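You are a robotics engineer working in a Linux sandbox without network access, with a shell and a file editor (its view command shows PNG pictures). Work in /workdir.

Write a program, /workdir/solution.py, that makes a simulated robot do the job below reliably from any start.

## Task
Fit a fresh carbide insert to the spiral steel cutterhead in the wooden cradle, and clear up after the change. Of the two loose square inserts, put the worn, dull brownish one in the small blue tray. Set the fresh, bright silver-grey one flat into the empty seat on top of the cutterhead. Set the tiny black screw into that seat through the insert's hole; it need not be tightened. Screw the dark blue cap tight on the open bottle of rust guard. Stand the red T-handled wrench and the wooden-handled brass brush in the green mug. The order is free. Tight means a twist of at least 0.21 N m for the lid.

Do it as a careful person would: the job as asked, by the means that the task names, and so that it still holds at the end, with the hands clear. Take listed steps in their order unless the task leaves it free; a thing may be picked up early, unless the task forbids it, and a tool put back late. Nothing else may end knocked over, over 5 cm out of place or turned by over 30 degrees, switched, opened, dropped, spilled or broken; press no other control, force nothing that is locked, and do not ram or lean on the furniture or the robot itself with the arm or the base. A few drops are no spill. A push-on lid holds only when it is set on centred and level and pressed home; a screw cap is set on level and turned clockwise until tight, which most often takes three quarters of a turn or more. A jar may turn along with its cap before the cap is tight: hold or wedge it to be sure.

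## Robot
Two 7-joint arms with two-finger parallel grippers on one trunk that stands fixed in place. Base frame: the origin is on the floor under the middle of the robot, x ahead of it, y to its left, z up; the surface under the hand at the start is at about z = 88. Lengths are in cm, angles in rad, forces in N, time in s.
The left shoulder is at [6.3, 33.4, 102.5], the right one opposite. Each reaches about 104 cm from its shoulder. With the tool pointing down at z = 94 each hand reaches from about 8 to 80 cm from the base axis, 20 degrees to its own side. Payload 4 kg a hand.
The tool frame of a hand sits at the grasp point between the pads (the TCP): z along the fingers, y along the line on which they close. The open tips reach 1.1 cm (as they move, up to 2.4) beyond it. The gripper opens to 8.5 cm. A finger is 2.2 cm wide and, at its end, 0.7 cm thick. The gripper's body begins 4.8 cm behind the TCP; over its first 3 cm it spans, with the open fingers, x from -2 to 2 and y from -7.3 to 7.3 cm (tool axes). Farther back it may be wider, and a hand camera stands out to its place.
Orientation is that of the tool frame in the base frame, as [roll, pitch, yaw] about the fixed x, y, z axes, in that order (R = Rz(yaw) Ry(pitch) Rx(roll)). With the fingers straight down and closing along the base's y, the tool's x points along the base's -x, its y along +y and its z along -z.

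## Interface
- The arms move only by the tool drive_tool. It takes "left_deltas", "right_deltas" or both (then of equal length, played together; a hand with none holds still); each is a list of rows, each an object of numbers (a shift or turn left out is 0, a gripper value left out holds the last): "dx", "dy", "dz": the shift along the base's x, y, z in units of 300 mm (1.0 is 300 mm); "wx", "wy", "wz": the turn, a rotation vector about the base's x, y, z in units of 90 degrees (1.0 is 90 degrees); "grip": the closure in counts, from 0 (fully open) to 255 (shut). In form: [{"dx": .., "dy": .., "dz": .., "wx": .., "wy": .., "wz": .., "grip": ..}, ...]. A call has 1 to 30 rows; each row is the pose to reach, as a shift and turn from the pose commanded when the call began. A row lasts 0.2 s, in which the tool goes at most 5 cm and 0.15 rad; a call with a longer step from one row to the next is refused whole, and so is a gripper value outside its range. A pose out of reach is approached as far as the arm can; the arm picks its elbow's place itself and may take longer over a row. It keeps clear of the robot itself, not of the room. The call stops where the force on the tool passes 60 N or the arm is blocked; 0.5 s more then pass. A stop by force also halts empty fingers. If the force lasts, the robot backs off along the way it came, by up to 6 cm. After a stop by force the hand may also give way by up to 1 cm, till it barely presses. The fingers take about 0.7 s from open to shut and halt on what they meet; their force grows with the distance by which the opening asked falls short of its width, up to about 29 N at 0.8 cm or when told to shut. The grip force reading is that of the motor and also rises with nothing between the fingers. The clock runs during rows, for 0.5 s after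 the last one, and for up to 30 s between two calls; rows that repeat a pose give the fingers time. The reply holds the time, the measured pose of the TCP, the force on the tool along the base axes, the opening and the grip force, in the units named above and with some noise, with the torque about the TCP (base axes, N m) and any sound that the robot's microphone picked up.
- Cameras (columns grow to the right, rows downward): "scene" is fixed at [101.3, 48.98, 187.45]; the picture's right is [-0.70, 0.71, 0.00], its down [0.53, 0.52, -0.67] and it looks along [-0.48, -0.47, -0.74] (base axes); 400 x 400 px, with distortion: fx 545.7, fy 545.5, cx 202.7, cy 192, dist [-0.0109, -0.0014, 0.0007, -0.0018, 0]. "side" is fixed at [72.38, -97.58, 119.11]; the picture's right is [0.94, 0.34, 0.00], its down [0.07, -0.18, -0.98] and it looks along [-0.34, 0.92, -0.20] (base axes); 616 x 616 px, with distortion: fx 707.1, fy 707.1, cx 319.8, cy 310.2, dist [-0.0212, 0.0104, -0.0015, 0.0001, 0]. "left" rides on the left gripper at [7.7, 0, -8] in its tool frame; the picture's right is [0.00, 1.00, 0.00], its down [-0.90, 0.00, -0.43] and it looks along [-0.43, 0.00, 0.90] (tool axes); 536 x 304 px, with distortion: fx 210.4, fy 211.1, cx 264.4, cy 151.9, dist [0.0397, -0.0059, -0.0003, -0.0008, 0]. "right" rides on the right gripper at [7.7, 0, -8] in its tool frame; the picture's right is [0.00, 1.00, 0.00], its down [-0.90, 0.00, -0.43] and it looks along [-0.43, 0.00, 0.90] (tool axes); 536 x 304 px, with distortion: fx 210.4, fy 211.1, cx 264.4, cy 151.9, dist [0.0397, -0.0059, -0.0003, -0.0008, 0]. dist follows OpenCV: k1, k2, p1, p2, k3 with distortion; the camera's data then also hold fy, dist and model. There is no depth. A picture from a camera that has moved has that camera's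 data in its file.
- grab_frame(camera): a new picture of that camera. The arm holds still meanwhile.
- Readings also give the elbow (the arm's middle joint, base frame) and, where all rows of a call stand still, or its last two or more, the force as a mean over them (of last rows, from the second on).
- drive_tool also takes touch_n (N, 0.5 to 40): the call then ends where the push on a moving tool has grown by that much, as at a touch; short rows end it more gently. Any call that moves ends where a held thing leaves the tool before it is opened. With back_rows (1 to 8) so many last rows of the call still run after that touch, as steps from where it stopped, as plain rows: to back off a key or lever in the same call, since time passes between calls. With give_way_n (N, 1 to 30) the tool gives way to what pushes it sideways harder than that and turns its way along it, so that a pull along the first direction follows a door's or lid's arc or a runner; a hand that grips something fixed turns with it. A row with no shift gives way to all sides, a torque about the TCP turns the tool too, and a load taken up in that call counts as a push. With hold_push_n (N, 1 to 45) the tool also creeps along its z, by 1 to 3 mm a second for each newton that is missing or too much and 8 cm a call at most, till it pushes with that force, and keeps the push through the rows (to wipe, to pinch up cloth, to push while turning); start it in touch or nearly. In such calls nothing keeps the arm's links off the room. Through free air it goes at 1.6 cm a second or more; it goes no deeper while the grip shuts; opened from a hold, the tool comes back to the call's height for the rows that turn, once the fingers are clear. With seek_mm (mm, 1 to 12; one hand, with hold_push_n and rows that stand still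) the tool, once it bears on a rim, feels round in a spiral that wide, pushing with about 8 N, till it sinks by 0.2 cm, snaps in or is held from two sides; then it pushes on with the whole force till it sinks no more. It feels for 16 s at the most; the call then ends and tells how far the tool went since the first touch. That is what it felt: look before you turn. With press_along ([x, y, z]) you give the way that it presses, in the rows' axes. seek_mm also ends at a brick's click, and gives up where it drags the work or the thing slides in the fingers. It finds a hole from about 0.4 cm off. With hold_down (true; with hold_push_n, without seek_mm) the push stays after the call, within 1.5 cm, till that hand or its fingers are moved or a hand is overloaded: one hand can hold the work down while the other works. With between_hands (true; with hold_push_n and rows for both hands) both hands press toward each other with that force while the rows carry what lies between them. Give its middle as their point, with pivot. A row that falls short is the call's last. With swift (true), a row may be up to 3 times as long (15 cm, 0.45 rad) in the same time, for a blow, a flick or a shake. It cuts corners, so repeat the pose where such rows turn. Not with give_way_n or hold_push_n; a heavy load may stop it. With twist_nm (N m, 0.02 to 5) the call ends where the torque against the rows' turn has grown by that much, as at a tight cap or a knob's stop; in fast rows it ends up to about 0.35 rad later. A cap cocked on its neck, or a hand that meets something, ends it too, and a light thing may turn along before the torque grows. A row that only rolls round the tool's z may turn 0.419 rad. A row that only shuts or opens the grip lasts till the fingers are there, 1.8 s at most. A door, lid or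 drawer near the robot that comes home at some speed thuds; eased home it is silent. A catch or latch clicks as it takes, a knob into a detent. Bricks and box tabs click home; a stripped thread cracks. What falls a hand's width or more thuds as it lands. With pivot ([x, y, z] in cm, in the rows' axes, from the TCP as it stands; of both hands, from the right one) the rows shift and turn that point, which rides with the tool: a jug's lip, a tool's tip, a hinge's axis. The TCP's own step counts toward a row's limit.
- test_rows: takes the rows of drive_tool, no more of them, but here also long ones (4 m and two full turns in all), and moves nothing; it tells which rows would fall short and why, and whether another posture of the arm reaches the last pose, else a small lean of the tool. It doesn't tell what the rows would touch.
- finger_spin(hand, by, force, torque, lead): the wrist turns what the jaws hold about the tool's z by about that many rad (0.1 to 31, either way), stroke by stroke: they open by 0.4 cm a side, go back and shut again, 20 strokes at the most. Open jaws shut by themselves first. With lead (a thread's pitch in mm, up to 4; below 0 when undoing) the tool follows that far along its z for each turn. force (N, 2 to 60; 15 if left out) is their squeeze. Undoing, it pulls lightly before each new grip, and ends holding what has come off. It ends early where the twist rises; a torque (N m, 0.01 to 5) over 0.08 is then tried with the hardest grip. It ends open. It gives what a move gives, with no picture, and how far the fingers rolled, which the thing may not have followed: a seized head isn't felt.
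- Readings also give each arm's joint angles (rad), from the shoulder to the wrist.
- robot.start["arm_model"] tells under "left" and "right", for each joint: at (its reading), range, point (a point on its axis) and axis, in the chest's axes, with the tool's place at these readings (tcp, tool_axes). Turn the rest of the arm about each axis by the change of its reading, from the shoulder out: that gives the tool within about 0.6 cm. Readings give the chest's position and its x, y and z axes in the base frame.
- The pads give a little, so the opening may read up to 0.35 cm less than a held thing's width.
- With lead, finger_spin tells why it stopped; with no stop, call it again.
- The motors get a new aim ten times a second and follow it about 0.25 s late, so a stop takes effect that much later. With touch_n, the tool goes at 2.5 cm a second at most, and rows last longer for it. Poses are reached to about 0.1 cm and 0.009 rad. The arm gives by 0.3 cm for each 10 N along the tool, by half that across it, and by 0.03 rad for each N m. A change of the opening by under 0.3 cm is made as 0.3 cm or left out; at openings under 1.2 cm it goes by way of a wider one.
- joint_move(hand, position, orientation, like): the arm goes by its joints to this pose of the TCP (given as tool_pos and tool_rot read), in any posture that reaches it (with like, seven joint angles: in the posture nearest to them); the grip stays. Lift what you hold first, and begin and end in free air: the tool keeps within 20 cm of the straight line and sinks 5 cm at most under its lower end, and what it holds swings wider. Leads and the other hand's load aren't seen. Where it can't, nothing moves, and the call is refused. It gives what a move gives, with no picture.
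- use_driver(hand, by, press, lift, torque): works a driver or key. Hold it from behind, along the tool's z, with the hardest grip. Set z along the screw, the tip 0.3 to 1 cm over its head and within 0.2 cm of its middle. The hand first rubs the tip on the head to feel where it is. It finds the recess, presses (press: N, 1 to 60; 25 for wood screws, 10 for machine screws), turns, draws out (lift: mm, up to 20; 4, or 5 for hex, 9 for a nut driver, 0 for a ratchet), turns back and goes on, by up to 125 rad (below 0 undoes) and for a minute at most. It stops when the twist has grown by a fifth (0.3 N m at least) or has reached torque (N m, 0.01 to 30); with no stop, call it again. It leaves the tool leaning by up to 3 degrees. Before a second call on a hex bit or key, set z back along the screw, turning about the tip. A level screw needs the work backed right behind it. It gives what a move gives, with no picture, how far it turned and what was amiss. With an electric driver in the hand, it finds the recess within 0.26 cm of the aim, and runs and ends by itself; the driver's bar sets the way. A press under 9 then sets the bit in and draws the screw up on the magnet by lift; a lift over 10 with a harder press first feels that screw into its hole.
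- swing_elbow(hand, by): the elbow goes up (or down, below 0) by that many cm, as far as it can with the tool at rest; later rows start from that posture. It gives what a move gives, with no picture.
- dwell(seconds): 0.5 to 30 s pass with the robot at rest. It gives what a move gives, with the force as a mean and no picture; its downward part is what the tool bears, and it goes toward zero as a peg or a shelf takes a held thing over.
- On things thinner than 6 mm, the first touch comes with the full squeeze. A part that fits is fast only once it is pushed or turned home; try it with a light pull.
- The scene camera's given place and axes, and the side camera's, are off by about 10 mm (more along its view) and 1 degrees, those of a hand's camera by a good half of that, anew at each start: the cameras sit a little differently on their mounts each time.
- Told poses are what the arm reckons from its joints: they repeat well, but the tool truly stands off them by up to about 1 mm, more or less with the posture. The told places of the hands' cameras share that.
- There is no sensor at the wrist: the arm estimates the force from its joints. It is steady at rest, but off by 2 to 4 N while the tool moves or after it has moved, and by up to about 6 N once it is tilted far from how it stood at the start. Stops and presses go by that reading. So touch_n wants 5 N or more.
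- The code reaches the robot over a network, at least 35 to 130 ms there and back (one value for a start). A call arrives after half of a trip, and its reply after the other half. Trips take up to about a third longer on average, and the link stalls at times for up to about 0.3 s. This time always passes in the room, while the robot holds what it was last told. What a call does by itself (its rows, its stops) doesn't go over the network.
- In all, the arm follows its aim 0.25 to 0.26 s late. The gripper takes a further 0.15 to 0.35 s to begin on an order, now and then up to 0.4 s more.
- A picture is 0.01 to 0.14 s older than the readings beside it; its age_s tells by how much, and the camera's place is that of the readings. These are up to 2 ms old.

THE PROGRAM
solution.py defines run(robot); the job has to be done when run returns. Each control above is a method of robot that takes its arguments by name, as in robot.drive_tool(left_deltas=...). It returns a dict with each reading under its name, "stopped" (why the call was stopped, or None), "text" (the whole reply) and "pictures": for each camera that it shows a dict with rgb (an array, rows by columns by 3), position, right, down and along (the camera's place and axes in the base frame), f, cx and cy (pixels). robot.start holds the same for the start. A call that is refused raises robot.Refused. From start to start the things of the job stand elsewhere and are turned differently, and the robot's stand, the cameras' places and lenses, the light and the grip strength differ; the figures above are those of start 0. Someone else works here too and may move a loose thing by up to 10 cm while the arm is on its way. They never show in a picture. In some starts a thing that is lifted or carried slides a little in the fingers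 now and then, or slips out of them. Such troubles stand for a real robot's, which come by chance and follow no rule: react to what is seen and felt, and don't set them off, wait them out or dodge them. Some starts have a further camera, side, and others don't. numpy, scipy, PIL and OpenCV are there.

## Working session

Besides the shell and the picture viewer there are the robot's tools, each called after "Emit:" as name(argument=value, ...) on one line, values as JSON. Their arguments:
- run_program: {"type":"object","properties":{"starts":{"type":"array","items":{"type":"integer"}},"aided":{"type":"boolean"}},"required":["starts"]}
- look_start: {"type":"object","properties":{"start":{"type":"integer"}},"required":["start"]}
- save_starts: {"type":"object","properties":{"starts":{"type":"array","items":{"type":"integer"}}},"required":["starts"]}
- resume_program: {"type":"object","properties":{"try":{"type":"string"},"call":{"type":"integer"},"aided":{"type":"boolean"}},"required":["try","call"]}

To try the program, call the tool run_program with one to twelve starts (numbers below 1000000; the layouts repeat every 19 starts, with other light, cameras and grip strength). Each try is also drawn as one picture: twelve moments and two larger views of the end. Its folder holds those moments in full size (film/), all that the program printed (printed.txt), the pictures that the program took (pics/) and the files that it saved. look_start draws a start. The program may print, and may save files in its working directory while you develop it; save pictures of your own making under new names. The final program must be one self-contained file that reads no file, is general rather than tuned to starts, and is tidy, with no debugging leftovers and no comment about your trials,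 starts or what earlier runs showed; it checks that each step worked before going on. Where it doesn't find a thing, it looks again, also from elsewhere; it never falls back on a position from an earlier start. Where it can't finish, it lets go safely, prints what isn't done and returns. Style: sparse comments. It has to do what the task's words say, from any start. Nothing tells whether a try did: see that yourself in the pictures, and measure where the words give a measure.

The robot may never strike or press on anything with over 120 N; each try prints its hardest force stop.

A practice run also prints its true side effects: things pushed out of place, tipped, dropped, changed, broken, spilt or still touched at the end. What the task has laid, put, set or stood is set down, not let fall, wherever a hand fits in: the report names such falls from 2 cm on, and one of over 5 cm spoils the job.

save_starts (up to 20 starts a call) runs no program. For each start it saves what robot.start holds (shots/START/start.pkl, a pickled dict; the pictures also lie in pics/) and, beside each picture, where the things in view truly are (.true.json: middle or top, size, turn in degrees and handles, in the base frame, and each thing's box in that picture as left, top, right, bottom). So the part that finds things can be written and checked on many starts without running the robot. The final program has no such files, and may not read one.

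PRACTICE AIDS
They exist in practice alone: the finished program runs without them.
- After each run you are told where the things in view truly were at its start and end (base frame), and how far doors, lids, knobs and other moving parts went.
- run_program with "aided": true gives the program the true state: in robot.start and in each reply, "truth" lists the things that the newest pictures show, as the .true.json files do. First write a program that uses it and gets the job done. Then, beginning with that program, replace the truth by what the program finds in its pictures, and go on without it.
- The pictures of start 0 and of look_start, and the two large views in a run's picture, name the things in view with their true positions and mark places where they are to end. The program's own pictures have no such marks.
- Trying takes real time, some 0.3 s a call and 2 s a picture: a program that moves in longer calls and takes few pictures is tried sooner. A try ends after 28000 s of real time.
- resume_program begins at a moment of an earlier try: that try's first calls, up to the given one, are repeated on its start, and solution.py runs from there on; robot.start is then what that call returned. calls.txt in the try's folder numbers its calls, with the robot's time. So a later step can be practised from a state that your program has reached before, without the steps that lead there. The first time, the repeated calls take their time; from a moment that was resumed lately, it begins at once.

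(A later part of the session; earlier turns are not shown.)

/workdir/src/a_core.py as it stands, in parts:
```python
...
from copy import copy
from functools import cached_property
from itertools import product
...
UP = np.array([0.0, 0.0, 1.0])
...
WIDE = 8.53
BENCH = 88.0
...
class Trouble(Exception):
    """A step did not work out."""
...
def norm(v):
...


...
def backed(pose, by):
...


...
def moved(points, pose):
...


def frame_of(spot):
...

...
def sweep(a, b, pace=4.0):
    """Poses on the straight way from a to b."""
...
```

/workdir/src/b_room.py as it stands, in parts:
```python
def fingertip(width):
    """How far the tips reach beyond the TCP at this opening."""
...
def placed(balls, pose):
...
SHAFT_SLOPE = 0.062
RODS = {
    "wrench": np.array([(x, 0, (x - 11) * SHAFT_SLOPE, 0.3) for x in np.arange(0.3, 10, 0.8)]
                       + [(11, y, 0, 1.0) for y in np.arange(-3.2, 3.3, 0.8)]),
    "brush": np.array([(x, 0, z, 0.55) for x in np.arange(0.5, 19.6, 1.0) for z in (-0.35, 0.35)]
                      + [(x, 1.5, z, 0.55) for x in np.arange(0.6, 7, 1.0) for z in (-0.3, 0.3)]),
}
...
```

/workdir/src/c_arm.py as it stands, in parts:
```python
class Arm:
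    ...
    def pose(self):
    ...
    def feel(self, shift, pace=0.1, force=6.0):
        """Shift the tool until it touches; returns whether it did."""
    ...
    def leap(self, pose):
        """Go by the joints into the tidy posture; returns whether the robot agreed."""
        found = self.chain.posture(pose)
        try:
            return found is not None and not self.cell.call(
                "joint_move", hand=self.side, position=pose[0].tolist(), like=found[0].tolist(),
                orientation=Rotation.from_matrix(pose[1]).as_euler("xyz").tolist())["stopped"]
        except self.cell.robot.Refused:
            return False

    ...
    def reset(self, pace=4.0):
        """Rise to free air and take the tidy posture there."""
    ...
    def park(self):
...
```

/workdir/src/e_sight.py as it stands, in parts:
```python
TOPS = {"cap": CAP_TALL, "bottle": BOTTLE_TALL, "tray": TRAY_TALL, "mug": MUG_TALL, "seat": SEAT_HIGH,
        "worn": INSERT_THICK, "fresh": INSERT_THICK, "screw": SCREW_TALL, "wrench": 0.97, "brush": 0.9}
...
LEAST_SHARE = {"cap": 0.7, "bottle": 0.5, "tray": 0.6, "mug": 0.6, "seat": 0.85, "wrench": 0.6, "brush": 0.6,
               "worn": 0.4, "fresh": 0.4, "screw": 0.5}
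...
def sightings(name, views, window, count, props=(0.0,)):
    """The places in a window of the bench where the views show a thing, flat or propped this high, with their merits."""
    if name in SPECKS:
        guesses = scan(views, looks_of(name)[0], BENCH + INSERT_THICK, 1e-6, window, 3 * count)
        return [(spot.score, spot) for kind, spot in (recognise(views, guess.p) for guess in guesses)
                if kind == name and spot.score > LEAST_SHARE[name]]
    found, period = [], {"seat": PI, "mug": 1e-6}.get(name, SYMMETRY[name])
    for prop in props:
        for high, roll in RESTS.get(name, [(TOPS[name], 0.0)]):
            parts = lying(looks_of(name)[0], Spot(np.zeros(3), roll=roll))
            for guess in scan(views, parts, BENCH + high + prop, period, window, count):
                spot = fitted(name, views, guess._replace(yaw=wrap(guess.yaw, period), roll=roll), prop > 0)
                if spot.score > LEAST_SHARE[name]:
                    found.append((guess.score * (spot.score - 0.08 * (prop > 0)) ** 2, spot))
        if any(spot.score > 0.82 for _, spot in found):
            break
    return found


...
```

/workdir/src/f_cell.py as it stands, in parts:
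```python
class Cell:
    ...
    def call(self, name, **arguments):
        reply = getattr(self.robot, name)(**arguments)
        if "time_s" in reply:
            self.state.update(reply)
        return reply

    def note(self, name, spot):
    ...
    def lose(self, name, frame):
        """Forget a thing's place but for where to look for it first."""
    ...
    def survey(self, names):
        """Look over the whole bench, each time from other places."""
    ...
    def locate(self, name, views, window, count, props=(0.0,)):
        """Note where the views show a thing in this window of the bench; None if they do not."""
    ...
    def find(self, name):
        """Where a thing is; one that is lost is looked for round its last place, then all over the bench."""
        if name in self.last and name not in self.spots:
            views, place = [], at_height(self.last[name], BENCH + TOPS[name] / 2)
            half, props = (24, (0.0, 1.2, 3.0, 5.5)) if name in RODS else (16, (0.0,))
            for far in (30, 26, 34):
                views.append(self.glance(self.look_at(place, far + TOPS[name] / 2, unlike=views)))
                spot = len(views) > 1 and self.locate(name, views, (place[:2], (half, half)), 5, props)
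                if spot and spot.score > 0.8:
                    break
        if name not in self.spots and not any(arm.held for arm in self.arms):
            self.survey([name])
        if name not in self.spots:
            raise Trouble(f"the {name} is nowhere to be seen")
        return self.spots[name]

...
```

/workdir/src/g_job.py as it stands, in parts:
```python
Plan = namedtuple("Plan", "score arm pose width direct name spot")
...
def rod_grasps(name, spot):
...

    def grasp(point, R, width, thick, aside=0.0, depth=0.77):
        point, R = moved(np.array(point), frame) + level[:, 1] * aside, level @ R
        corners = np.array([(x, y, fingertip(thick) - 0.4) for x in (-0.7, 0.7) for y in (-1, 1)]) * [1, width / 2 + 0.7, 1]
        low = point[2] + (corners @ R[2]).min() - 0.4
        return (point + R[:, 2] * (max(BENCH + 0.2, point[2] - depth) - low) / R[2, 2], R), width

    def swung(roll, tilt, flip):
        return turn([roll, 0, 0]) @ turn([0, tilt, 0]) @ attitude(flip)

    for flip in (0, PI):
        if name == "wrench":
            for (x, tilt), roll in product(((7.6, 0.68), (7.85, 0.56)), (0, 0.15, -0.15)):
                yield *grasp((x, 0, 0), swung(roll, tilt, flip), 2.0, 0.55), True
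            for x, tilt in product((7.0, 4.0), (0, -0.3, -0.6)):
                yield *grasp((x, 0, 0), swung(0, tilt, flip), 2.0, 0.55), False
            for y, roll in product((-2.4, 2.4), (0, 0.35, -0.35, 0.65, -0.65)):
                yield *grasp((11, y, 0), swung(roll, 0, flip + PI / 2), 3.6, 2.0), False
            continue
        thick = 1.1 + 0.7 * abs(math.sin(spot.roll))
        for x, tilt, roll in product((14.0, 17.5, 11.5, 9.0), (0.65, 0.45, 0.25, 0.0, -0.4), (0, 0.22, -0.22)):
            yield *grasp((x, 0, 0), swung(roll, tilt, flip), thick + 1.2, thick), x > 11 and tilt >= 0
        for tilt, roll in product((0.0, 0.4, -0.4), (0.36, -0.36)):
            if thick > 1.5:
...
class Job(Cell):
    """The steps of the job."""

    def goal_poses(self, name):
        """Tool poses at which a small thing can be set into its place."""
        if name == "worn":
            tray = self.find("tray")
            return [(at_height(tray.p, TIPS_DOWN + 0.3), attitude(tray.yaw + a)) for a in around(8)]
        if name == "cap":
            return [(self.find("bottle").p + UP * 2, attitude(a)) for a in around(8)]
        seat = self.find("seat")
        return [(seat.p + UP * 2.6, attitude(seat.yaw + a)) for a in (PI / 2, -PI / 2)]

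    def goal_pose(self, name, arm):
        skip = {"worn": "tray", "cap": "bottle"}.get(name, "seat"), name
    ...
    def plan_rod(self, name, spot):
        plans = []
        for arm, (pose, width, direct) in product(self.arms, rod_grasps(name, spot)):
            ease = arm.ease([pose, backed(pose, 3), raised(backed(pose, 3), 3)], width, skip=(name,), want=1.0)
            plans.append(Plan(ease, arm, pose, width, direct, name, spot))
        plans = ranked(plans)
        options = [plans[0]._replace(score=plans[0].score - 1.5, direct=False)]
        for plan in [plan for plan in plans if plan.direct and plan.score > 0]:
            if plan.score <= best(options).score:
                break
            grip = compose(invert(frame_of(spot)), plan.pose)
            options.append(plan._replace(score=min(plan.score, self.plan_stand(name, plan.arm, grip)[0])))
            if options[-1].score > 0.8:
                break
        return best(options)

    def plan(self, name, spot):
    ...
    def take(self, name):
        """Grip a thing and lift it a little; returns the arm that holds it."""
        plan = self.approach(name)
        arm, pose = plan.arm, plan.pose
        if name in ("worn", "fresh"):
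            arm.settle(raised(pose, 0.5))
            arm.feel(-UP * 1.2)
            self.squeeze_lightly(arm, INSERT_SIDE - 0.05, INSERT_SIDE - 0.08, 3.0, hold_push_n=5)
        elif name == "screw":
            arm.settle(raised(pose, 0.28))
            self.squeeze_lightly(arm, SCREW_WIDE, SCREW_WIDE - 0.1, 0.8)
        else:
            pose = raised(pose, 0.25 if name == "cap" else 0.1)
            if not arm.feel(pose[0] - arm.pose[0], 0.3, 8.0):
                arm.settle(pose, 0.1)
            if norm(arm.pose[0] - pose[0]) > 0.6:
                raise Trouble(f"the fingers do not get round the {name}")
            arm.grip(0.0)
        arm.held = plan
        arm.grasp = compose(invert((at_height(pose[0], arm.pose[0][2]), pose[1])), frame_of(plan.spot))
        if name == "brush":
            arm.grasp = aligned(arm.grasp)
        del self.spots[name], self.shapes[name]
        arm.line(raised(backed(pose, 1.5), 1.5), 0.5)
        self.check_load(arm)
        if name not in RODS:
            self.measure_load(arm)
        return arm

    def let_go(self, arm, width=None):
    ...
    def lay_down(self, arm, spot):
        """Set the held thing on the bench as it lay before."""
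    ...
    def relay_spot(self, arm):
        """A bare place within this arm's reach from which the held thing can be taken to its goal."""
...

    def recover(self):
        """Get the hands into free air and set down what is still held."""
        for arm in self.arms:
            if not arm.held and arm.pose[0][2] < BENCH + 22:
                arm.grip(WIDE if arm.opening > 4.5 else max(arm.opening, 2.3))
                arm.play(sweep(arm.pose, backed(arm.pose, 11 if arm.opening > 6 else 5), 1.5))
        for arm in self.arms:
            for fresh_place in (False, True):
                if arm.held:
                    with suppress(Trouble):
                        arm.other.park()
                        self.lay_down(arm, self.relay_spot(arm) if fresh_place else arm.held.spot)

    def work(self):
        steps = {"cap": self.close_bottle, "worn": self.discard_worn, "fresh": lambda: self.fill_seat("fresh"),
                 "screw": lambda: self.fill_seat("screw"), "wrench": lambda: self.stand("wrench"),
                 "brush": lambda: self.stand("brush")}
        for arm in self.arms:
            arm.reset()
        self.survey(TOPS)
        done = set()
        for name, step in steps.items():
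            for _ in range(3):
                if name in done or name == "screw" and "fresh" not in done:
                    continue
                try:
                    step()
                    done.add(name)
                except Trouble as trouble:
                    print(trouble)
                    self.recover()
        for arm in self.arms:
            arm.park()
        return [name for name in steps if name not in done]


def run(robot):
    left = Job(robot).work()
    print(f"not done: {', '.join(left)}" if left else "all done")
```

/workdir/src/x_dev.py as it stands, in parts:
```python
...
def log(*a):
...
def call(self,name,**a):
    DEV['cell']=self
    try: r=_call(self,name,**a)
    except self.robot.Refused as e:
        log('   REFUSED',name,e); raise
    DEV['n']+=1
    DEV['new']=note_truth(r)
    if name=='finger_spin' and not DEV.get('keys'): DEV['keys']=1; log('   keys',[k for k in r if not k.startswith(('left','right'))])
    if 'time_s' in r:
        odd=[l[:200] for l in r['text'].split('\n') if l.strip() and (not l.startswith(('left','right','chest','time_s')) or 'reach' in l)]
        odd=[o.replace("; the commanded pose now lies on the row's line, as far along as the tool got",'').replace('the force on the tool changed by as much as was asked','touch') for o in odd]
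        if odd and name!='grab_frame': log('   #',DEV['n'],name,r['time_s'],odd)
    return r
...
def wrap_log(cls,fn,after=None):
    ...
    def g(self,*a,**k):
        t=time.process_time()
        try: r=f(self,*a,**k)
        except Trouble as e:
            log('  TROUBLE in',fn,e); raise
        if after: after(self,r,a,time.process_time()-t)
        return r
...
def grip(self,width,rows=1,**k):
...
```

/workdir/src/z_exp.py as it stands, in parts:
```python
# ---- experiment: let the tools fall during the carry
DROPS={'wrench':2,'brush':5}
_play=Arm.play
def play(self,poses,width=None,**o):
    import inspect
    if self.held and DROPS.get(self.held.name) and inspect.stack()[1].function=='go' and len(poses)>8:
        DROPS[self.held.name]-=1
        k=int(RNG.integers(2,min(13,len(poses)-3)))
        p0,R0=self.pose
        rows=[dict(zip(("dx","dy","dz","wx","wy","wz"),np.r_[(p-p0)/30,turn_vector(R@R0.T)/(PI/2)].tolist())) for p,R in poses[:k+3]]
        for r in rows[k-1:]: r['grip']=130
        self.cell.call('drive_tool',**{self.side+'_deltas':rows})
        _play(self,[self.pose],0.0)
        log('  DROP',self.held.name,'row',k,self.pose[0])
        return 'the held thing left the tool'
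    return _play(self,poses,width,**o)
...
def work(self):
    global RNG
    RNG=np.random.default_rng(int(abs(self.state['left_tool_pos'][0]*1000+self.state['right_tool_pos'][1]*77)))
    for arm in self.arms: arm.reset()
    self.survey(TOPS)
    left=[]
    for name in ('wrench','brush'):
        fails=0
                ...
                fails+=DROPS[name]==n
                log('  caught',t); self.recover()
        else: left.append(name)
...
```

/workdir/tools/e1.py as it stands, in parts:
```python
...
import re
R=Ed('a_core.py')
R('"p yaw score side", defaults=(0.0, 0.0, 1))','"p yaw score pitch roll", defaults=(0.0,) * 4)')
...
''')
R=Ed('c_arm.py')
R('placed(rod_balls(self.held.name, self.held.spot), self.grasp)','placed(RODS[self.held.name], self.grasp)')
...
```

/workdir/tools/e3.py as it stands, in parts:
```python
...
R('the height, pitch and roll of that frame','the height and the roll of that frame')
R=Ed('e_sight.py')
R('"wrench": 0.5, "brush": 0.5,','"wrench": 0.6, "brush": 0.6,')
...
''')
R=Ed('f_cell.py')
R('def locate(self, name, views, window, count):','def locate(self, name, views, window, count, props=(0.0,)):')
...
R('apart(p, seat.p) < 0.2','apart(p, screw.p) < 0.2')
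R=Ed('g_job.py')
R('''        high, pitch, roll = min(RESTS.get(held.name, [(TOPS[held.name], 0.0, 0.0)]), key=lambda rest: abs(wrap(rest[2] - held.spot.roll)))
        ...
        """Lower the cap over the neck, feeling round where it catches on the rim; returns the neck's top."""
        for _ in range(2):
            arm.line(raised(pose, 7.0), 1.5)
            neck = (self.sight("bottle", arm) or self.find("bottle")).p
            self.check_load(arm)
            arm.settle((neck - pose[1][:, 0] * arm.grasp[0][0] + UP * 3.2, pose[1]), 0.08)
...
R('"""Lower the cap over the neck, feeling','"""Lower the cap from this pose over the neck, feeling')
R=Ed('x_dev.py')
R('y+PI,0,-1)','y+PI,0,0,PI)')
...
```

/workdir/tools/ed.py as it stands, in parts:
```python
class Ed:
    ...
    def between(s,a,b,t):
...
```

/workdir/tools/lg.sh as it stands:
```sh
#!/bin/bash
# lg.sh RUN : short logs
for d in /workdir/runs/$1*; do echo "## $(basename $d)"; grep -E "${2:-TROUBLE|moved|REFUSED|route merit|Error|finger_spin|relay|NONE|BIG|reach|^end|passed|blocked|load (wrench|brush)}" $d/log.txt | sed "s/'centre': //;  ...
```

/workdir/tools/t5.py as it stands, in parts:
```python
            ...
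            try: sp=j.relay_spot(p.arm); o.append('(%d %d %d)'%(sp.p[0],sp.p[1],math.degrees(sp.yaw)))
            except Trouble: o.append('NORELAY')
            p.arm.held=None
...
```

View /workdir/view/a.png

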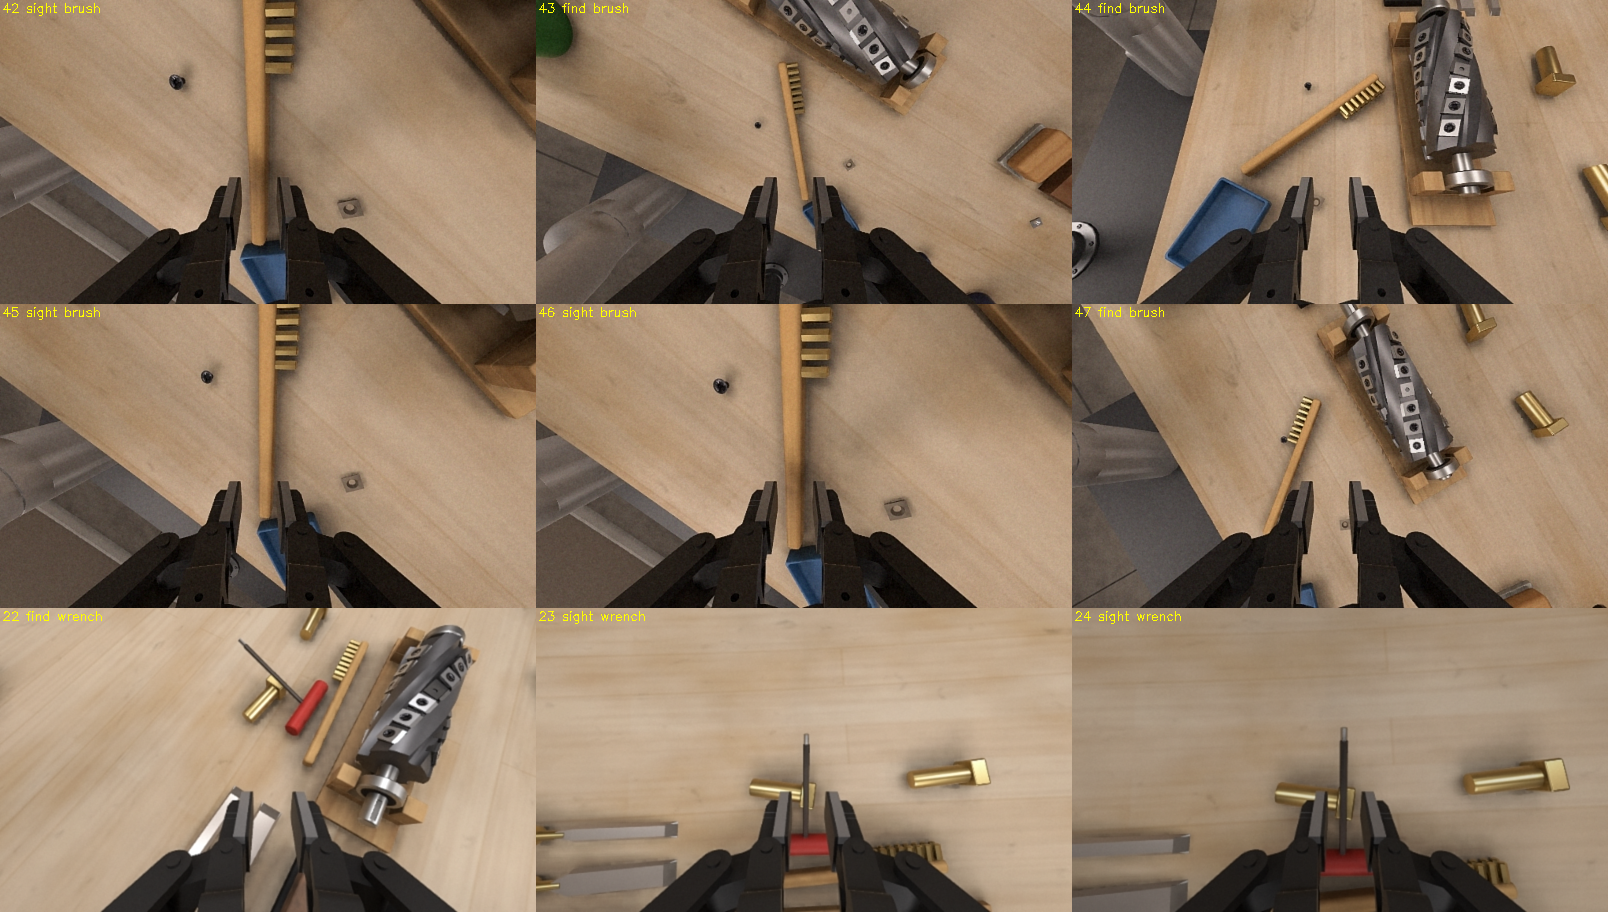

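```bash
cd /workdir/tools; cat > e4.py <<'E'
from ed import Ed
R=Ed('g_job.py')
R.between('    def grasp(point, R, width, thick','    def swung','''    def grasp(point, R, width, thick, aside=0.0, depth=0.8):
        point, R = moved(np.array(point), frame) + level[:, 1] * aside, level @ R
        corners = np.array([(x, y, fingertip(thick) - 0.4) for x in (-0.7, 0.7) for y in (-1, 1)]) * [1, width / 2 + 0.7, 1] @ R.T
        limits = (UP, point[2] - BENCH - 0.2), (level[:, 2], depth)
        advance = min(((corners @ up).min() - 0.4 + room) / -(R[:, 2] @ up) for up, room in limits)
        return (point + R[:, 2] * advance, R), width

''')
R('''                yield *grasp((x, 0, 0), swung(0, tilt, flip), 2.0, 0.55), False''','''                yield *grasp((x, 0, (x - 11) * SHAFT_SLOPE), swung(0, tilt, flip), 2.0, 0.55), False''')
R('''            plans.append(Plan(ease, arm, pose, width, direct, name, spot))
''','''            doubt = 0.7 * sum(norm(pose[0] - miss) < 1.5 for miss in self.misses)
            plans.append(Plan(ease - doubt, arm, pose, width, direct, name, spot))
''')
R('''    """The steps of the job."""
''','''    """The steps of the job."""

    def __init__(self, robot):
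        super().__init__(robot)
        self.misses = []
''')
R('''            if norm(arm.pose[0] - pose[0]) > 0.6:
                raise Trouble(f"the fingers do not get round the {name}")
            arm.grip(0.0)
''','''            if norm(arm.pose[0] - pose[0]) < 0.6:
                arm.grip(0.0)
            if not 0.25 < arm.opening < plan.width - 0.4:
                self.misses.append(pose[0])
                raise Trouble(f"the fingers do not get round the {name}")
''')
R.between('    def recover','def run','''    def recover(self):
        """Get the hands into free air and set down what is still held."""
        for arm in self.arms:
            if not arm.held and arm.pose[0][2] < BENCH + 22:
                arm.grip(WIDE if arm.opening > 4.5 else max(arm.opening, 2.3))
                arm.play(sweep(arm.pose, backed(arm.pose, 11 if arm.opening > 6 else 5), 1.5))
        for arm in self.arms:
            for fresh_place in (False, True):
                if arm.held:
                    with suppress(Trouble):
                        arm.other.park()
                        self.lay_down(arm, self.relay_spot(arm) if fresh_place else arm.held.spot)
            if arm.held:
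                arm.feel(UP * (BENCH - arm.pose[0][2]), 0.5)
                self.lose(arm.held.name, frame_of(self.let_go(arm)))
                arm.play(sweep(arm.pose, backed(arm.pose, 5), 1.5))

    def attempt(self, name, step):
        """Try a step till it works; returns whether it did."""
        for _ in range(5):
            try:
                step()
                return True
            except Trouble as trouble:
                print(trouble)
            with suppress(Trouble):
                self.recover()
            try:
                self.find(name)
            except Trouble as trouble:
                print(trouble)
                break
        return False

    def work(self):
        """Do the job; returns the things that are not in their places."""
        steps = {"cap": self.close_bottle, "worn": self.discard_worn,
                 **{name: partial(self.fill_seat, name) for name in ("fresh", "screw")},
                 **{name: partial(self.stand, name) for name in RODS}}
        with suppress(Trouble):
            for arm in self.arms:
                arm.reset()
            self.survey(TOPS)
        left = []
        for name, step in steps.items():
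            if name == "screw" and "fresh" in left or not self.attempt(name, step):
                left.append(name)
        for arm in self.arms:
            with suppress(Trouble):
                arm.park()
        return left


''')
R=Ed('a_core.py')
R('import cached_property','import cached_property, partial')
R=Ed('c_arm.py')
R('except self.cell.robot.Refused:','except Trouble:')
R=Ed('f_cell.py')
R('''        reply = getattr(self.robot, name)(**arguments)
''','''        try:
            reply = getattr(self.robot, name)(**arguments)
        except self.robot.Refused as refusal:
            raise Trouble(f"{name} was refused: {refusal}") from refusal
''')
R('''                spot = len(views) > 1 and self.locate(name, views, (place[:2], (half, half)), 5, props)
                if spot and spot.score > 0.8:
                    break
''','''                if len(views) > 1 + (name in RODS) and self.locate(name, views, (place[:2], (half, half)), 5, props):
                    break
''')
R('''        if name not in self.spots and not any(arm.held for arm in self.arms):
            self.survey([name])
''','''        for _ in range(2):
            if name not in self.spots and not any(arm.held for arm in self.arms):
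                self.survey([name])
''')
R=Ed('e_sight.py')
R('''                if spot.score > LEAST_SHARE[name]:
''','''                sunk = prop and min(z - radius for *_, z, radius in placed(RODS[name], frame_of(spot))) < BENCH - 0.4
                if spot.score > LEAST_SHARE[name] and not sunk:
''')
R=Ed('x_dev.py')
R('except self.robot.Refused as e:','except Trouble as e:')
R=Ed('z_exp.py')
R("DROPS={'wrench':2,'brush':5}","DROPS={'wrench':3,'brush':3}")
R("log('  caught',t); self.recover()","log('  caught',t); self.recover()")
R("min(13,len(poses)-3)","min(10,len(poses)-3)")
R("r['grip']=130","r['grip']=255*(1-(self.opening+0.7)/WIDE)")
E
python3 e4.py; cd ..; tools/build.sh src/x_dev.py
```

```text
1722 solution.py
```

Emit:
run_program(starts=[20,23,24,26,27,28], aided=true)

```text
start 20: the program ran to its end; ended at 478 s after 226 calls; force stops 0; side effects: none; picture: runs/030_start20/film.png
truly, at the start (base frame, cm): worn carbide insert middle [28.7, -27.8, 88.1], turned 154.0 degrees; insert tray middle [34.5, -3.0, 88.8], turned 115.0 degrees; carbide insert middle [29.6, -10.8, 88.1], turned 68.0 degrees; top insert seat top [52.9, 12.0, 95.2], turned -108.0 degrees; insert screw middle [28.8, 25.2, 88.4], turned -129.0 degrees; rust guard bottle middle [44.6, -24.7, 96.1], turned -12.0 degrees; star wrench middle [80.0, -13.2, 88.9], turned -78.0 degrees; mug top [38.2, 44.1, 88.7], turned 47.0 degrees; brass brush middle [61.1, 11.9, 88.9], turned -87.0 degrees; lid middle [30.0, -20.0, 88.8], turned -90.0 degrees; helical cutterhead middle [52.9, 13.0, 92.3], turned -90.0 degrees; polishing block middle [53.4, -21.0, 89.6], turned -5.0 degrees; cutterhead cradle middle [52.9, 12.0, 90.3], turned -90.0 degrees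; walnut panel middle [55.9, -34.0, 88.9], turned -90.0 degrees; mug middle [39.4, 45.4, 92.7], turned 47.0 degrees
truly, at the end (base frame, cm): worn carbide insert middle [34.5, -3.1, 88.5], turned -65.0 degrees; insert tray middle [34.5, -3.0, 88.8], turned 115.0 degrees; carbide insert middle [53.0, 12.0, 95.4], turned 72.0 degrees; top insert seat top [53.0, 12.0, 95.2], turned -108.0 degrees; insert screw middle [53.0, 12.0, 95.6], turned -37.0 degrees; rust guard bottle middle [44.5, -24.8, 96.1], turned -13.0 degrees; star wrench middle [39.2, 44.4, 94.3], turned 16.0 degrees; mug top [38.2, 44.1, 88.7], turned 47.0 degrees; brass brush middle [36.7, 44.5, 98.7], turned 47.0 degrees; beech blank middle [32.4, -58.0, 90.0], turned -85.0 degrees; mug middle [39.4, 45.4, 92.7], turned 47.0 degrees; wax tin lid middle [45.4, -60.0, 91.6], turned -90.0 degrees; wax tin middle [45.4, -60.0, 89.9], turned -90.0 degrees; lid middle [44.5, -24.8, 103.9], turned 92.0 degrees; sanding block middle [53.4, -50.0, 89.5], turned -5.0 degrees; wooden mallet middle [44.4, -76.0, 91.0], turned 2.0 degrees
the worn slipped out
all done

start 23: the program ran to its end; ended at 443 s after 204 calls; force stops 0; side effects: none; picture: runs/030_start23/film.png
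truly, at the start (base frame, cm): worn carbide insert middle [33.7, 5.4, 88.1], turned 66.0 degrees; insert tray middle [24.9, 3.7, 88.8], turned -116.0 degrees; carbide insert middle [40.5, -26.4, 88.1], turned -25.0 degrees; top insert seat top [47.9, 17.0, 95.2], turned -108.0 degrees; insert screw middle [32.3, 20.2, 88.4], turned 158.0 degrees; rust guard bottle middle [22.4, -30.3, 96.1], turned 144.0 degrees; star wrench middle [70.5, -6.0, 88.9], turned -12.0 degrees; mug top [30.0, 48.2, 88.7], turned 65.0 degrees; brass brush middle [56.1, 16.9, 88.9], turned -87.0 degrees; helical cutterhead middle [47.9, 18.0, 92.3], turned -90.0 degrees; polishing block middle [48.4, -16.0, 89.6], turned -5.0 degrees; cutterhead cradle middle [47.9, 17.0, 90.3], turned -90.0 degrees; walnut panel middle [50.9, -29.0, 88.9], turned -90.0 degrees; lid middle [25.0, -15.0, 88.8], turned -90.0 degrees; sanding block middle [48.4, -45.0, 89.5], turned -5.0 degrees; bench dog middle [63.4, 21.9, 89.1], turned -10.0 degrees
truly, at the end (base frame, cm): worn carbide insert middle [25.0, 3.7, 88.5], turned 64.0 degrees; insert tray middle [24.9, 3.7, 88.8], turned -116.0 degrees; carbide insert middle [48.0, 16.9, 95.4], turned -108.0 degrees; top insert seat top [47.9, 17.0, 95.2], turned -108.0 degrees; insert screw middle [47.9, 17.0, 95.6], turned -130.0 degrees; rust guard bottle middle [22.4, -30.3, 96.1], turned 144.0 degrees; star wrench middle [30.8, 48.7, 94.3], turned 20.0 degrees; mug top [30.0, 48.2, 88.7], turned 65.0 degrees; brass brush middle [28.6, 49.0, 98.7], turned 52.0 degrees; mug middle [30.8, 49.8, 92.7], turned 65.0 degrees; wax tin lid middle [40.4, -55.0, 91.6], turned -90.0 degrees; beech blank middle [27.4, -53.0, 90.0], turned -85.0 degrees;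 lid middle [22.4, -30.3, 103.8], turned 8.0 degrees; wax tin middle [40.4, -55.0, 89.9], turned -90.0 degrees; wooden mallet middle [39.4, -71.0, 91.0], turned 2.0 degrees; waterstone middle [47.4, 46.0, 89.8], turned -90.0 degrees
all done

start 24: the program ran to its end; ended at 502 s after 226 calls; force stops 0; side effects: none; picture: runs/030_start24/film.png
truly, at the start (base frame, cm): worn carbide insert middle [41.7, -23.2, 88.1], turned 82.0 degrees; insert tray middle [43.5, -13.9, 88.8], turned -86.0 degrees; carbide insert middle [58.0, -17.4, 88.1], turned 152.0 degrees; top insert seat top [52.9, 2.0, 95.2], turned -108.0 degrees; insert screw middle [34.3, -30.5, 88.4], turned 27.0 degrees; rust guard bottle middle [33.7, -40.1, 96.1], turned 55.0 degrees; star wrench middle [72.7, -23.3, 88.9], turned 159.0 degrees; mug top [28.2, 32.4, 88.7], turned -11.0 degrees; brass brush middle [61.1, 1.9, 88.9], turned -87.0 degrees; helical cutterhead middle [52.9, 3.0, 92.3], turned -90.0 degrees; cutterhead cradle middle [52.9, 2.0, 90.3], turned -90.0 degrees; lid middle [30.0, -30.0, 88.8], turned -90.0 degrees; bench dog middle [68.4, 6.9, 89.1], turned -10.0 degrees; bench dog middle [69.2, -9.1, 89.1], turned 5.0 degrees; waterstone middle [52.4, 31.0, 89.8], turned -90.0 degrees; polishing block middle [53.4, -31.0, 89.6], turned -5.0 degrees
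truly, at the end (base frame, cm): worn carbide insert middle [43.5, -13.9, 88.5], turned -86.0 degrees; insert tray middle [43.5, -13.9, 88.8], turned -86.0 degrees; carbide insert middle [53.0, 2.0, 95.4], turned -108.0 degrees; top insert seat top [52.9, 2.0, 95.2], turned -108.0 degrees; insert screw middle [52.9, 2.0, 95.6], turned -105.0 degrees; rust guard bottle middle [33.6, -40.1, 96.1], turned 56.0 degrees; star wrench middle [27.5, 32.5, 94.3], turned 174.0 degrees; mug top [28.2, 32.4, 88.7], turned -11.0 degrees; brass brush middle [29.8, 31.8, 98.7], turned 159.0 degrees; lid middle [33.6, -40.1, 103.9], turned -88.0 degrees; beech blank middle [32.4, -68.0, 90.0], turned -85.0 degrees; pine board middle [41.5, 69.0, 89.4], turned -90.0 degrees; wax tin middle [45.4, -70.0, 89.9], turned -90.0 degrees; mug middle [30.0, 32.1, 92.7], turned -11.0 degrees; walnut peg middle [33.5, 84.0, 92.2], slid to 0.0 (shut 0.0, open 2.0); sanding block middle [53.4, -60.0, 89.5], turned -5.0 degrees
truly, parts that move: walnut peg slides from 0 (shut) to 20 (open) mm: 0 at the start, 0 to 0 on the way, 0 at the end
all done

start 26: the program ran to its end; ended at 483 s after 223 calls; force stops 0; side effects: none; picture: runs/030_start26/film.png
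truly, at the start (base frame, cm): worn carbide insert middle [41.1, -16.0, 88.1], turned 37.0 degrees; insert tray middle [67.3, -18.7, 88.8], turned -171.0 degrees; carbide insert middle [31.8, -25.5, 88.1], turned 105.0 degrees; top insert seat top [52.9, 12.0, 95.2], turned -108.0 degrees; insert screw middle [27.4, 20.0, 88.4], turned -58.0 degrees; rust guard bottle middle [49.2, -7.0, 96.1], turned -75.0 degrees; star wrench middle [64.0, -9.0, 88.9], turned -90.0 degrees; mug top [26.9, 10.0, 88.7], turned -43.0 degrees; brass brush middle [61.1, 11.9, 88.9], turned -87.0 degrees; mug middle [28.2, 8.8, 92.7], turned -43.0 degrees; polishing block middle [53.4, -21.0, 89.6], turned -5.0 degrees; lid middle [30.0, -20.0, 88.8], turned -90.0 degrees; helical cutterhead middle [52.9, 13.0, 92.3], turned -90.0 degrees; walnut panel middle [55.9, -34.0, 88.9], turned -90.0 degrees; cutterhead cradle middle [52.9, 12.0, 90.3], turned -90.0 degrees; bench dog middle [69.2, 0.9, 89.1], turned 5.0 degrees
truly, at the end (base frame, cm): worn carbide insert middle [67.3, -18.7, 88.5], turned -126.0 degrees; insert tray middle [67.3, -18.7, 88.8], turned -171.0 degrees; carbide insert middle [53.0, 12.0, 95.4], turned 164.0 degrees; top insert seat top [52.9, 12.0, 95.2], turned -108.0 degrees; insert screw middle [52.9, 12.0, 95.6], turned 58.0 degrees; rust guard bottle middle [49.3, -7.0, 96.1], turned -76.0 degrees; star wrench middle [27.4, 9.5, 94.3], turned -46.0 degrees; mug top [26.9, 10.0, 88.7], turned -43.0 degrees; brass brush middle [25.5, 11.8, 98.6], turned -14.0 degrees; beech blank middle [32.4, -58.0, 90.0], turned -85.0 degrees; wax tin lid middle [45.4, -60.0, 91.6], turned -90.0 degrees; wax tin middle [45.4, -60.0, 89.9], turned -90.0 degrees;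 sanding block middle [53.4, -50.0, 89.5], turned -5.0 degrees; pine board middle [41.4, 79.0, 89.4], turned -90.0 degrees; wooden mallet middle [44.4, -76.0, 91.0], turned 2.0 degrees; beeswax puck middle [56.4, -62.0, 89.1], turned -90.0 degrees
all done

start 27: the program ran to its end; ended at 411 s after 201 calls; force stops 0; side effects: none; picture: runs/030_start27/film.png
truly, at the start (base frame, cm): worn carbide insert middle [26.6, -34.0, 88.1], turned 68.0 degrees; insert tray middle [67.3, -27.3, 88.8], turned -40.0 degrees; carbide insert middle [40.8, -31.0, 88.1], turned 167.0 degrees; top insert seat top [47.9, 7.0, 95.2], turned -108.0 degrees; insert screw middle [37.0, -9.1, 88.4], turned 65.0 degrees; rust guard bottle middle [28.9, -11.7, 96.1], turned -124.0 degrees; star wrench middle [77.7, -3.2, 88.9], turned -69.0 degrees; mug top [25.3, 2.0, 88.7], turned 80.0 degrees; brass brush middle [56.1, 6.9, 88.9], turned -87.0 degrees; helical cutterhead middle [47.9, 8.0, 92.3], turned -90.0 degrees; mug middle [25.6, 3.8, 92.7], turned 80.0 degrees; cutterhead cradle middle [47.9, 7.0, 90.3], turned -90.0 degrees; polishing block middle [48.4, -26.0, 89.6], turned -5.0 degrees; lid middle [25.0, -25.0, 88.8], turned -90.0 degrees; walnut panel middle [50.9, -39.0, 88.9], turned -90.0 degrees; bench dog middle [63.4, 11.9, 89.1], turned -10.0 degrees
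truly, at the end (base frame, cm): worn carbide insert middle [67.2, -27.2, 88.5], turned -40.0 degrees; insert tray middle [67.3, -27.3, 88.8], turned -40.0 degrees; carbide insert middle [48.0, 6.9, 95.4], turned -108.0 degrees; top insert seat top [47.9, 7.0, 95.2], turned -108.0 degrees; rust guard bottle middle [28.9, -11.7, 96.1], turned -125.0 degrees; star wrench middle [24.7, 1.6, 94.3], turned -136.0 degrees; mug top [25.3, 2.0, 88.7], turned 80.0 degrees; brass brush middle [26.5, 3.1, 98.7], turned -40.0 degrees; beech blank middle [27.4, -63.0, 90.0], turned -85.0 degrees; wax tin lid middle [40.4, -65.0, 91.6], turned -90.0 degrees; wax tin middle [40.4, -65.0, 89.9], turned -90.0 degrees; pine board middle [36.5, 74.0, 89.4], turned -90.0 degrees; sanding block middle [48.4, -55.0, 89.5], turned -5.0 degrees; low-angle block plane middle [53.4, 63.5, 90.6], turned -86.0 degrees; beeswax puck middle [51.4, -67.0, 89.1], turned -90.0 degrees; wooden mallet middle [39.4, -81.0, 91.0], turned 2.0 degrees
all done

start 28: the program ran to its end; ended at 480 s after 235 calls; force stops 0; side effects: none; picture: runs/030_start28/film.png
truly, at the start (base frame, cm): worn carbide insert middle [25.4, -27.8, 88.1], turned 76.0 degrees; insert tray middle [43.6, -7.6, 88.8], turned 96.0 degrees; carbide insert middle [51.4, -9.6, 88.1], turned -1.0 degrees; top insert seat top [52.9, 7.0, 95.2], turned -108.0 degrees; insert screw middle [36.2, -16.3, 88.4], turned -99.0 degrees; rust guard bottle middle [26.1, -34.7, 96.1], turned 32.0 degrees; star wrench middle [70.7, -24.1, 88.9], turned 44.0 degrees; mug top [39.3, 27.3, 88.7], turned 123.0 degrees; brass brush middle [61.1, 6.9, 88.9], turned -87.0 degrees; helical cutterhead middle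 [52.9, 8.0, 92.3], turned -90.0 degrees; cutterhead cradle middle [52.9, 7.0, 90.3], turned -90.0 degrees; lid middle [30.0, -25.0, 88.8], turned -90.0 degrees; mug middle [38.3, 28.8, 92.7], turned 123.0 degrees; bench dog middle [68.4, 11.9, 89.1], turned -10.0 degrees; bench dog middle [69.2, -4.1, 89.1], turned 5.0 degrees; polishing block middle [53.4, -26.0, 89.6], turned -5.0 degrees
truly, at the end (base frame, cm): worn carbide insert middle [43.6, -7.7, 88.5], turned 141.0 degrees; insert tray middle [43.6, -7.6, 88.8], turned 96.0 degrees; carbide insert middle [53.0, 7.0, 95.4], turned -18.0 degrees; top insert seat top [52.9, 7.0, 95.2], turned -108.0 degrees; insert screw middle [52.9, 7.0, 95.6], turned -42.0 degrees; rust guard bottle middle [26.0, -34.7, 96.1], turned 32.0 degrees; star wrench middle [40.1, 27.3, 94.3], turned -1.0 degrees; mug top [39.3, 27.3, 88.7], turned 123.0 degrees; brass brush middle [38.3, 28.5, 98.7], turned 9.0 degrees; lid middle [26.0, -34.7, 103.9], turned 1.0 degrees; beech blank middle [32.4, -63.0, 90.0], turned -85.0 degrees; wax tin lid middle [45.4, -65.0, 91.6], turned -90.0 degrees; wax tin middle [45.4, -65.0, 89.9], turned -90.0 degrees; pine board middle [41.5, 74.0, 89.4], turned -90.0 degrees; sanding block middle [53.4, -55.0, 89.5], turned -5.0 degrees; low-angle block plane middle [58.4, 63.5, 90.6], turned -86.0 degrees
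all done
```

```bash
cd /workdir; tools/lg.sh 030 "TROUBLE|moved|REFUSED|Error|finger_spin|keys|seek|felt|relay|NONE|BIG|reach|^end|passed|blocked|load (wrench|brush)|plan (wrench|brush)|result (screw|cap)|standing" 190 | sed 's/ cpu.*//; s/  */ /g' | cut -c1-150; sed -n '/== step worn/,/result worn/p' runs/030_start20/log.txt | cut -c1-150 | head -24
```

```text
## 030_start20
 keys [stopped, text, time_s, chest position, chest axes, fingers rolled, strokes, truth, pictures]
 # 57 finger_spin 155.1 [fingers rolled: 4.241, strokes: 3, tight]
 result cap {[44.5, -24.8, 103.9], yaw: 92.0, tilt: 0, z: [103.1, 104.7]}
 TROUBLE in take the worn slipped out
 locate worn 1 NONE true {[28.6, -27.8, 88.1], yaw: 154.0, tilt: 0, z: [88.0, 88.2]}
 sight worn v24 NONE true {[28.6, -27.8, 88.1], yaw: 154.0, tilt: 0, z: [88.0, 88.2]}
 locate worn 1 NONE true {[28.6, -27.8, 88.1], yaw: 154.0, tilt: 0, z: [88.0, 88.2]}
 sight worn v27 NONE true {[28.6, -27.8, 88.1], yaw: 154.0, tilt: 0, z: [88.0, 88.2]}
 result screw {[53.0, 12.0, 95.6], yaw: -37.0, tilt: 0, z: [95.2, 96.0]}
 plan wrench left 0.82 True [ 77. -13.5 90.8] yaw -165 lean 40
 load wrench v53 share 0.81 [-5.72 -0.03 7.12] pitch -38.59 err [-0.06 0.05 0.04] tilt 59 open 0.55 39.4
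 standing wrench 1.0 foot [ 0.35 1.97 -8.6 ] lean 24.77
 plan brush left 0.58 True [60.8 14.3 91. ] yaw 96 lean 29
 load brush v60 share 0.74 [-1.041e+01 1.000e-02 7.370e+00] pitch -25.84 err [-0.13 0.13 0.02] tilt 90 open 1.18 41.9
 standing brush 0.98 foot [-0.61 0.51 -8.6 ] lean 2.89
end # 226 t 477.9
## 030_start23
 keys [stopped, text, time_s, chest position, chest axes, fingers rolled, strokes, truth, pictures]
 # 57 finger_spin 170.6 [fingers rolled: 4.59, strokes: 4, tight]
 result cap {[22.4, -30.3, 103.8], yaw: 8.0, tilt: 0, z: [103.0, 104.6]}
 result screw {[47.9, 17.0, 95.6], yaw: -130.0, tilt: 0, z: [95.2, 96.0]}
 plan wrench right -0.45 False [69.7 -8.9 90.8] yaw -100 lean 40
 relay [69. 0. 88.97] 225.0
 plan wrench left 1.02 True [62.2 -6.1 90.9] yaw -133 lean 33
 load wrench v44 share 0.55 [-6.28 0.04 6.95] pitch -34.52 err [0.06 0.1 0.14] tilt 59 open 0.57 30.9
 standing wrench 1.0 foot [ 0.54 3.05 -8.6 ] lean 28.34
 plan brush left 0.64 True [55.7 19.9 91. ] yaw 98 lean 39
 load brush v51 share 0.55 [-9.19 -0.02 9.69] pitch -37.33 err [-0.13 0.08 0.21] tilt 90 open 1.22 33.2
 standing brush 1.0 foot [-0.4 0.69 -8.6 ] lean 3.11
end # 204 t 442.9
## 030_start24
 keys [stopped, text, time_s, chest position, chest axes, fingers rolled, strokes, truth, pictures]
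 # 58 finger_spin 175.3 [fingers rolled: 4.538, strokes: 4, tight]
 result cap {[33.6, -40.1, 103.9], yaw: -88.0, tilt: 0, z: [103.1, 104.7]}
 result screw {[52.9, 2.0, 95.6], yaw: -105.0, tilt: 0, z: [95.2, 96.0]}
 plan wrench right -0.45 False [ 75.3 -18.9 90.6] yaw 157 lean 37
 relay [ 69. -30. 88.97] 90.0
 sight wrench v41 NONE true {[69.3, -24.1, 88.9], yaw: -180.0, tilt: 1, z: [87.8, 90.0]}
 sight wrench v46 NONE true {[69.3, -24.1, 88.9], yaw: -180.0, tilt: 1, z: [87.8, 90.0]}
 plan wrench right 0.7 True [ 68.9 -21. 90.8] yaw 87 lean 40
 load wrench v54 share 0.42 [-5.84 -0.02 7.26] pitch -38.96 err [-0.12 -0.1 -0. ] tilt 58 open 0.52 29.4
 standing wrench 1.0 foot [-0.54 -3.05 -8.6 ] lean 30.72
 plan brush left -0.12 True [60.8 4.8 91. ] yaw 98 lean 39
 load brush v61 share 0.54 [-8.85 -0.02 9.67] pitch -39.56 err [-0.11 0.08 -0.25] tilt 90 open 1.2 31.4
 standing brush 1.0 foot [ 1.53 1.29 -8.6 ] lean 5.98
end # 226 t 502.1
## 030_start26
 keys [stopped, text, time_s, chest position, chest axes, fingers rolled, strokes, truth, pictures]
 # 59 finger_spin 182.0 [fingers rolled: 4.346, strokes: 4, tight]
 result cap {[49.3, -7.0, 103.8], yaw: 0.0, tilt: 0, z: [103.0, 104.6]}
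 locate worn 1 NONE true {[41.1, -16.0, 88.1], yaw: 37.0, tilt: 0, z: [88.0, 88.2]}
 sight worn v19 NONE true {[41.1, -16.0, 88.1], yaw: 37.0, tilt: 0, z: [88.0, 88.2]}
 result screw {[52.9, 12.0, 95.6], yaw: 58.0, tilt: 0, z: [95.2, 96.0]}
 plan wrench right -0.45 False [59. -7.9 90.6] yaw -91 lean 37
 relay [ 45. -12. 88.97] 180.0
 plan wrench left 1.03 True [ 36.3 -11.9 90.7] yaw -180 lean 32
 load wrench v49 share 0.79 [-6.39 0.02 6.58] pitch -33.76 err [ 0.07 -0.01 0.08] tilt 59 open 0.53 39.6
 standing wrench 1.0 foot [ 2.91 1.06 -8.6 ] lean 29.42
 plan brush left 0.58 True [60.7 15.4 91. ] yaw -82 lean 39
 load brush v56 share 0.74 [ 9.29 -0.02 9.83] pitch -35.88 err [-0.19 -0.03 0.09] tilt 90 open 1.19 42.1
 standing brush 0.92 foot [-0.4 -0.69 -8.6 ] lean 9.78
end # 223 t 483.0
## 030_start27
 keys [stopped, text, time_s, chest position, chest axes, fingers rolled, strokes, truth, pictures]
 # 59 finger_spin 160.5 [fingers rolled: 4.538, strokes: 4, tight]
 result cap {[28.9, -11.7, 103.8], yaw: -23.0, tilt: 0, z: [103.0, 104.6]}
 result screw {[47.9, 7.0, 95.6], yaw: -114.0, tilt: 0, z: [95.2, 96.0]}
 sight wrench v38 NONE true {[75.3, -10.9, 88.9], yaw: -55.0, tilt: 1, z: [87.8, 90.0]}
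 plan wrench right 1.03 True [ 72.8 -12.6 90.7] yaw 35 lean 32
 load wrench v46 share 0.92 [ 6.74 -0. 6.38] pitch -31.83 err [ 0.14 -0.02 0.1 ] tilt 59 open 0.5 34.4
 standing wrench 0.98 foot [ 1. -1.73 -8.6 ] lean 25.63
 plan brush left 0.74 True [55.7 11.9 91. ] yaw -84 lean 29
 load brush v53 share 0.79 [12.94 -0.04 8.59] pitch -25.29 err [ 0.42 -0.02 0.2 ] tilt 90 open 1.19 36.5
 standing brush 0.78 foot [-0.54 3.05 -8.6 ] lean 18.36
end # 201 t 411.4
## 030_start28
 locate worn 12 score 0.83 at [ 25.8 -28. ] yaw 15 err [ 0.44 -0.17] 29 BIG
 keys [stopped, text, time_s, chest position, chest axes, fingers rolled, strokes, truth, pictures]
 # 58 finger_spin 171.5 [fingers rolled: 4.538, strokes: 4, tight]
 result cap {[26.0, -34.7, 103.9], yaw: 1.0, tilt: 0, z: [103.1, 104.7]}
 relay [ 30. -24. 88.25] 77.15
 result screw {[52.9, 7.0, 95.6], yaw: -42.0, tilt: 0, z: [95.2, 96.0]}
 plan wrench right -0.45 False [ 70.4 -23.8 90.6] yaw -46 lean 34
 relay [ 66. -21. 88.97] 135.0
 plan wrench left 1.03 True [ 59.6 -14.7 90.7] yaw -45 lean 32
 load wrench v50 share 0.88 [6.44 0.01 6.45] pitch -32.84 err [0.02 0.06 0.15] tilt 59 open 0.53 31.3
 standing wrench 0.99 foot [ 1.55 2.68 -8.6 ] lean 28.73
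 plan brush left 0.7 True [60.8 9.3 91. ] yaw 96 lean 29
 load brush v57 share 0.64 [-10.35 -0.03 7.41] pitch -25.5 err [-0.18 0.03 0.05] tilt 91 open 1.2 33.6
 standing brush 1.0 foot [-0.14 0.79 -8.6 ] lean 2.98
end # 235 t 479.6
== step worn #62 t 162.2
  sight worn v19 score 0.82 at [ 28.7 -27.8] yaw 64 err [-0.02 -0.  ] -0
  sight worn v20 score 0.51 at [ 28.7 -27.8] yaw 64 err [0.02 0.03] -0
  plan worn left 1.55 True [ 28.7 -27.8  90.4] yaw 64 lean 0 cpu 0.2
   # 72 drive_tool 182.1 ['stopped in row 11 (left hand): touch']
  feel True left #72 t 182.1 [ 28.73 -27.81  90.42] F [1.7 0.3 2.8] open 2.29 0.1
    squeeze 1.42 1.26 2.3 90.67
  squeezed left #74 t 185.8 [ 28.72 -27.81  90.67] F [0.1 1.5 6.7] open 1.26 2.3
  load worn v21 share 0.24 [0.   0.   2.42] pitch 0.0 err [ 0.12  0.1  -2.37] tilt 0 open 1.48 0.0
  TROUBLE in take the worn slipped out
  reset left [-0.24  0.21 -0.05  1.    0.01  1.94 -0.01]
  locate worn 2 score 0.94 at [ 28.6 -27.7] yaw 64 err [-0.04  0.07] -0 cpu 0.42
== step worn #84 t 209.8
  reset left [-0.22  0.21 -0.03  1.    0.01  1.94 -0.  ]
  locate worn 1 NONE true {'centre': [28.6, -27.8, 88.1], 'yaw': 154.0, 'tilt': 0, 'foot_top_z': [88.0, 88.2]} cpu 0.23
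  sight worn v24 NONE true {'centre': [28.6, -27.8, 88.1], 'yaw': 154.0, 'tilt': 0, 'foot_top_z': [88.0, 88.2]}
  locate worn 2 score 0.87 at [ 28.6 -27.7] yaw 65 err [-0.01  0.06] 1 cpu 0.35
  locate worn 1 NONE true {'centre': [28.6, -27.8, 88.1], 'yaw': 154.0, 'tilt': 0, 'foot_top_z': [88.0, 88.2]} cpu 0.2
  sight worn v27 NONE true {'centre': [28.6, -27.8, 88.1], 'yaw': 154.0, 'tilt': 0, 'foot_top_z': [88.0, 88.2]}
  locate worn 2 score 0.91 at [ 28.6 -27.7] yaw 64 err [-0.02  0.07] 0 cpu 0.4
  sight worn v30 score 0.41 at [ 28.6 -27.8] yaw 64 err [0.01 0.04] -0
  sight worn v31 score 0.56 at [ 28.6 -27.8] yaw 64 err [0.02 0.05] -0
  plan worn left 1.55 True [ 28.6 -27.8  90.4] yaw 154 lean 0 cpu 1.95
   # 109 drive_tool 251.9 ['stopped in row 12 (left hand): touch']
```

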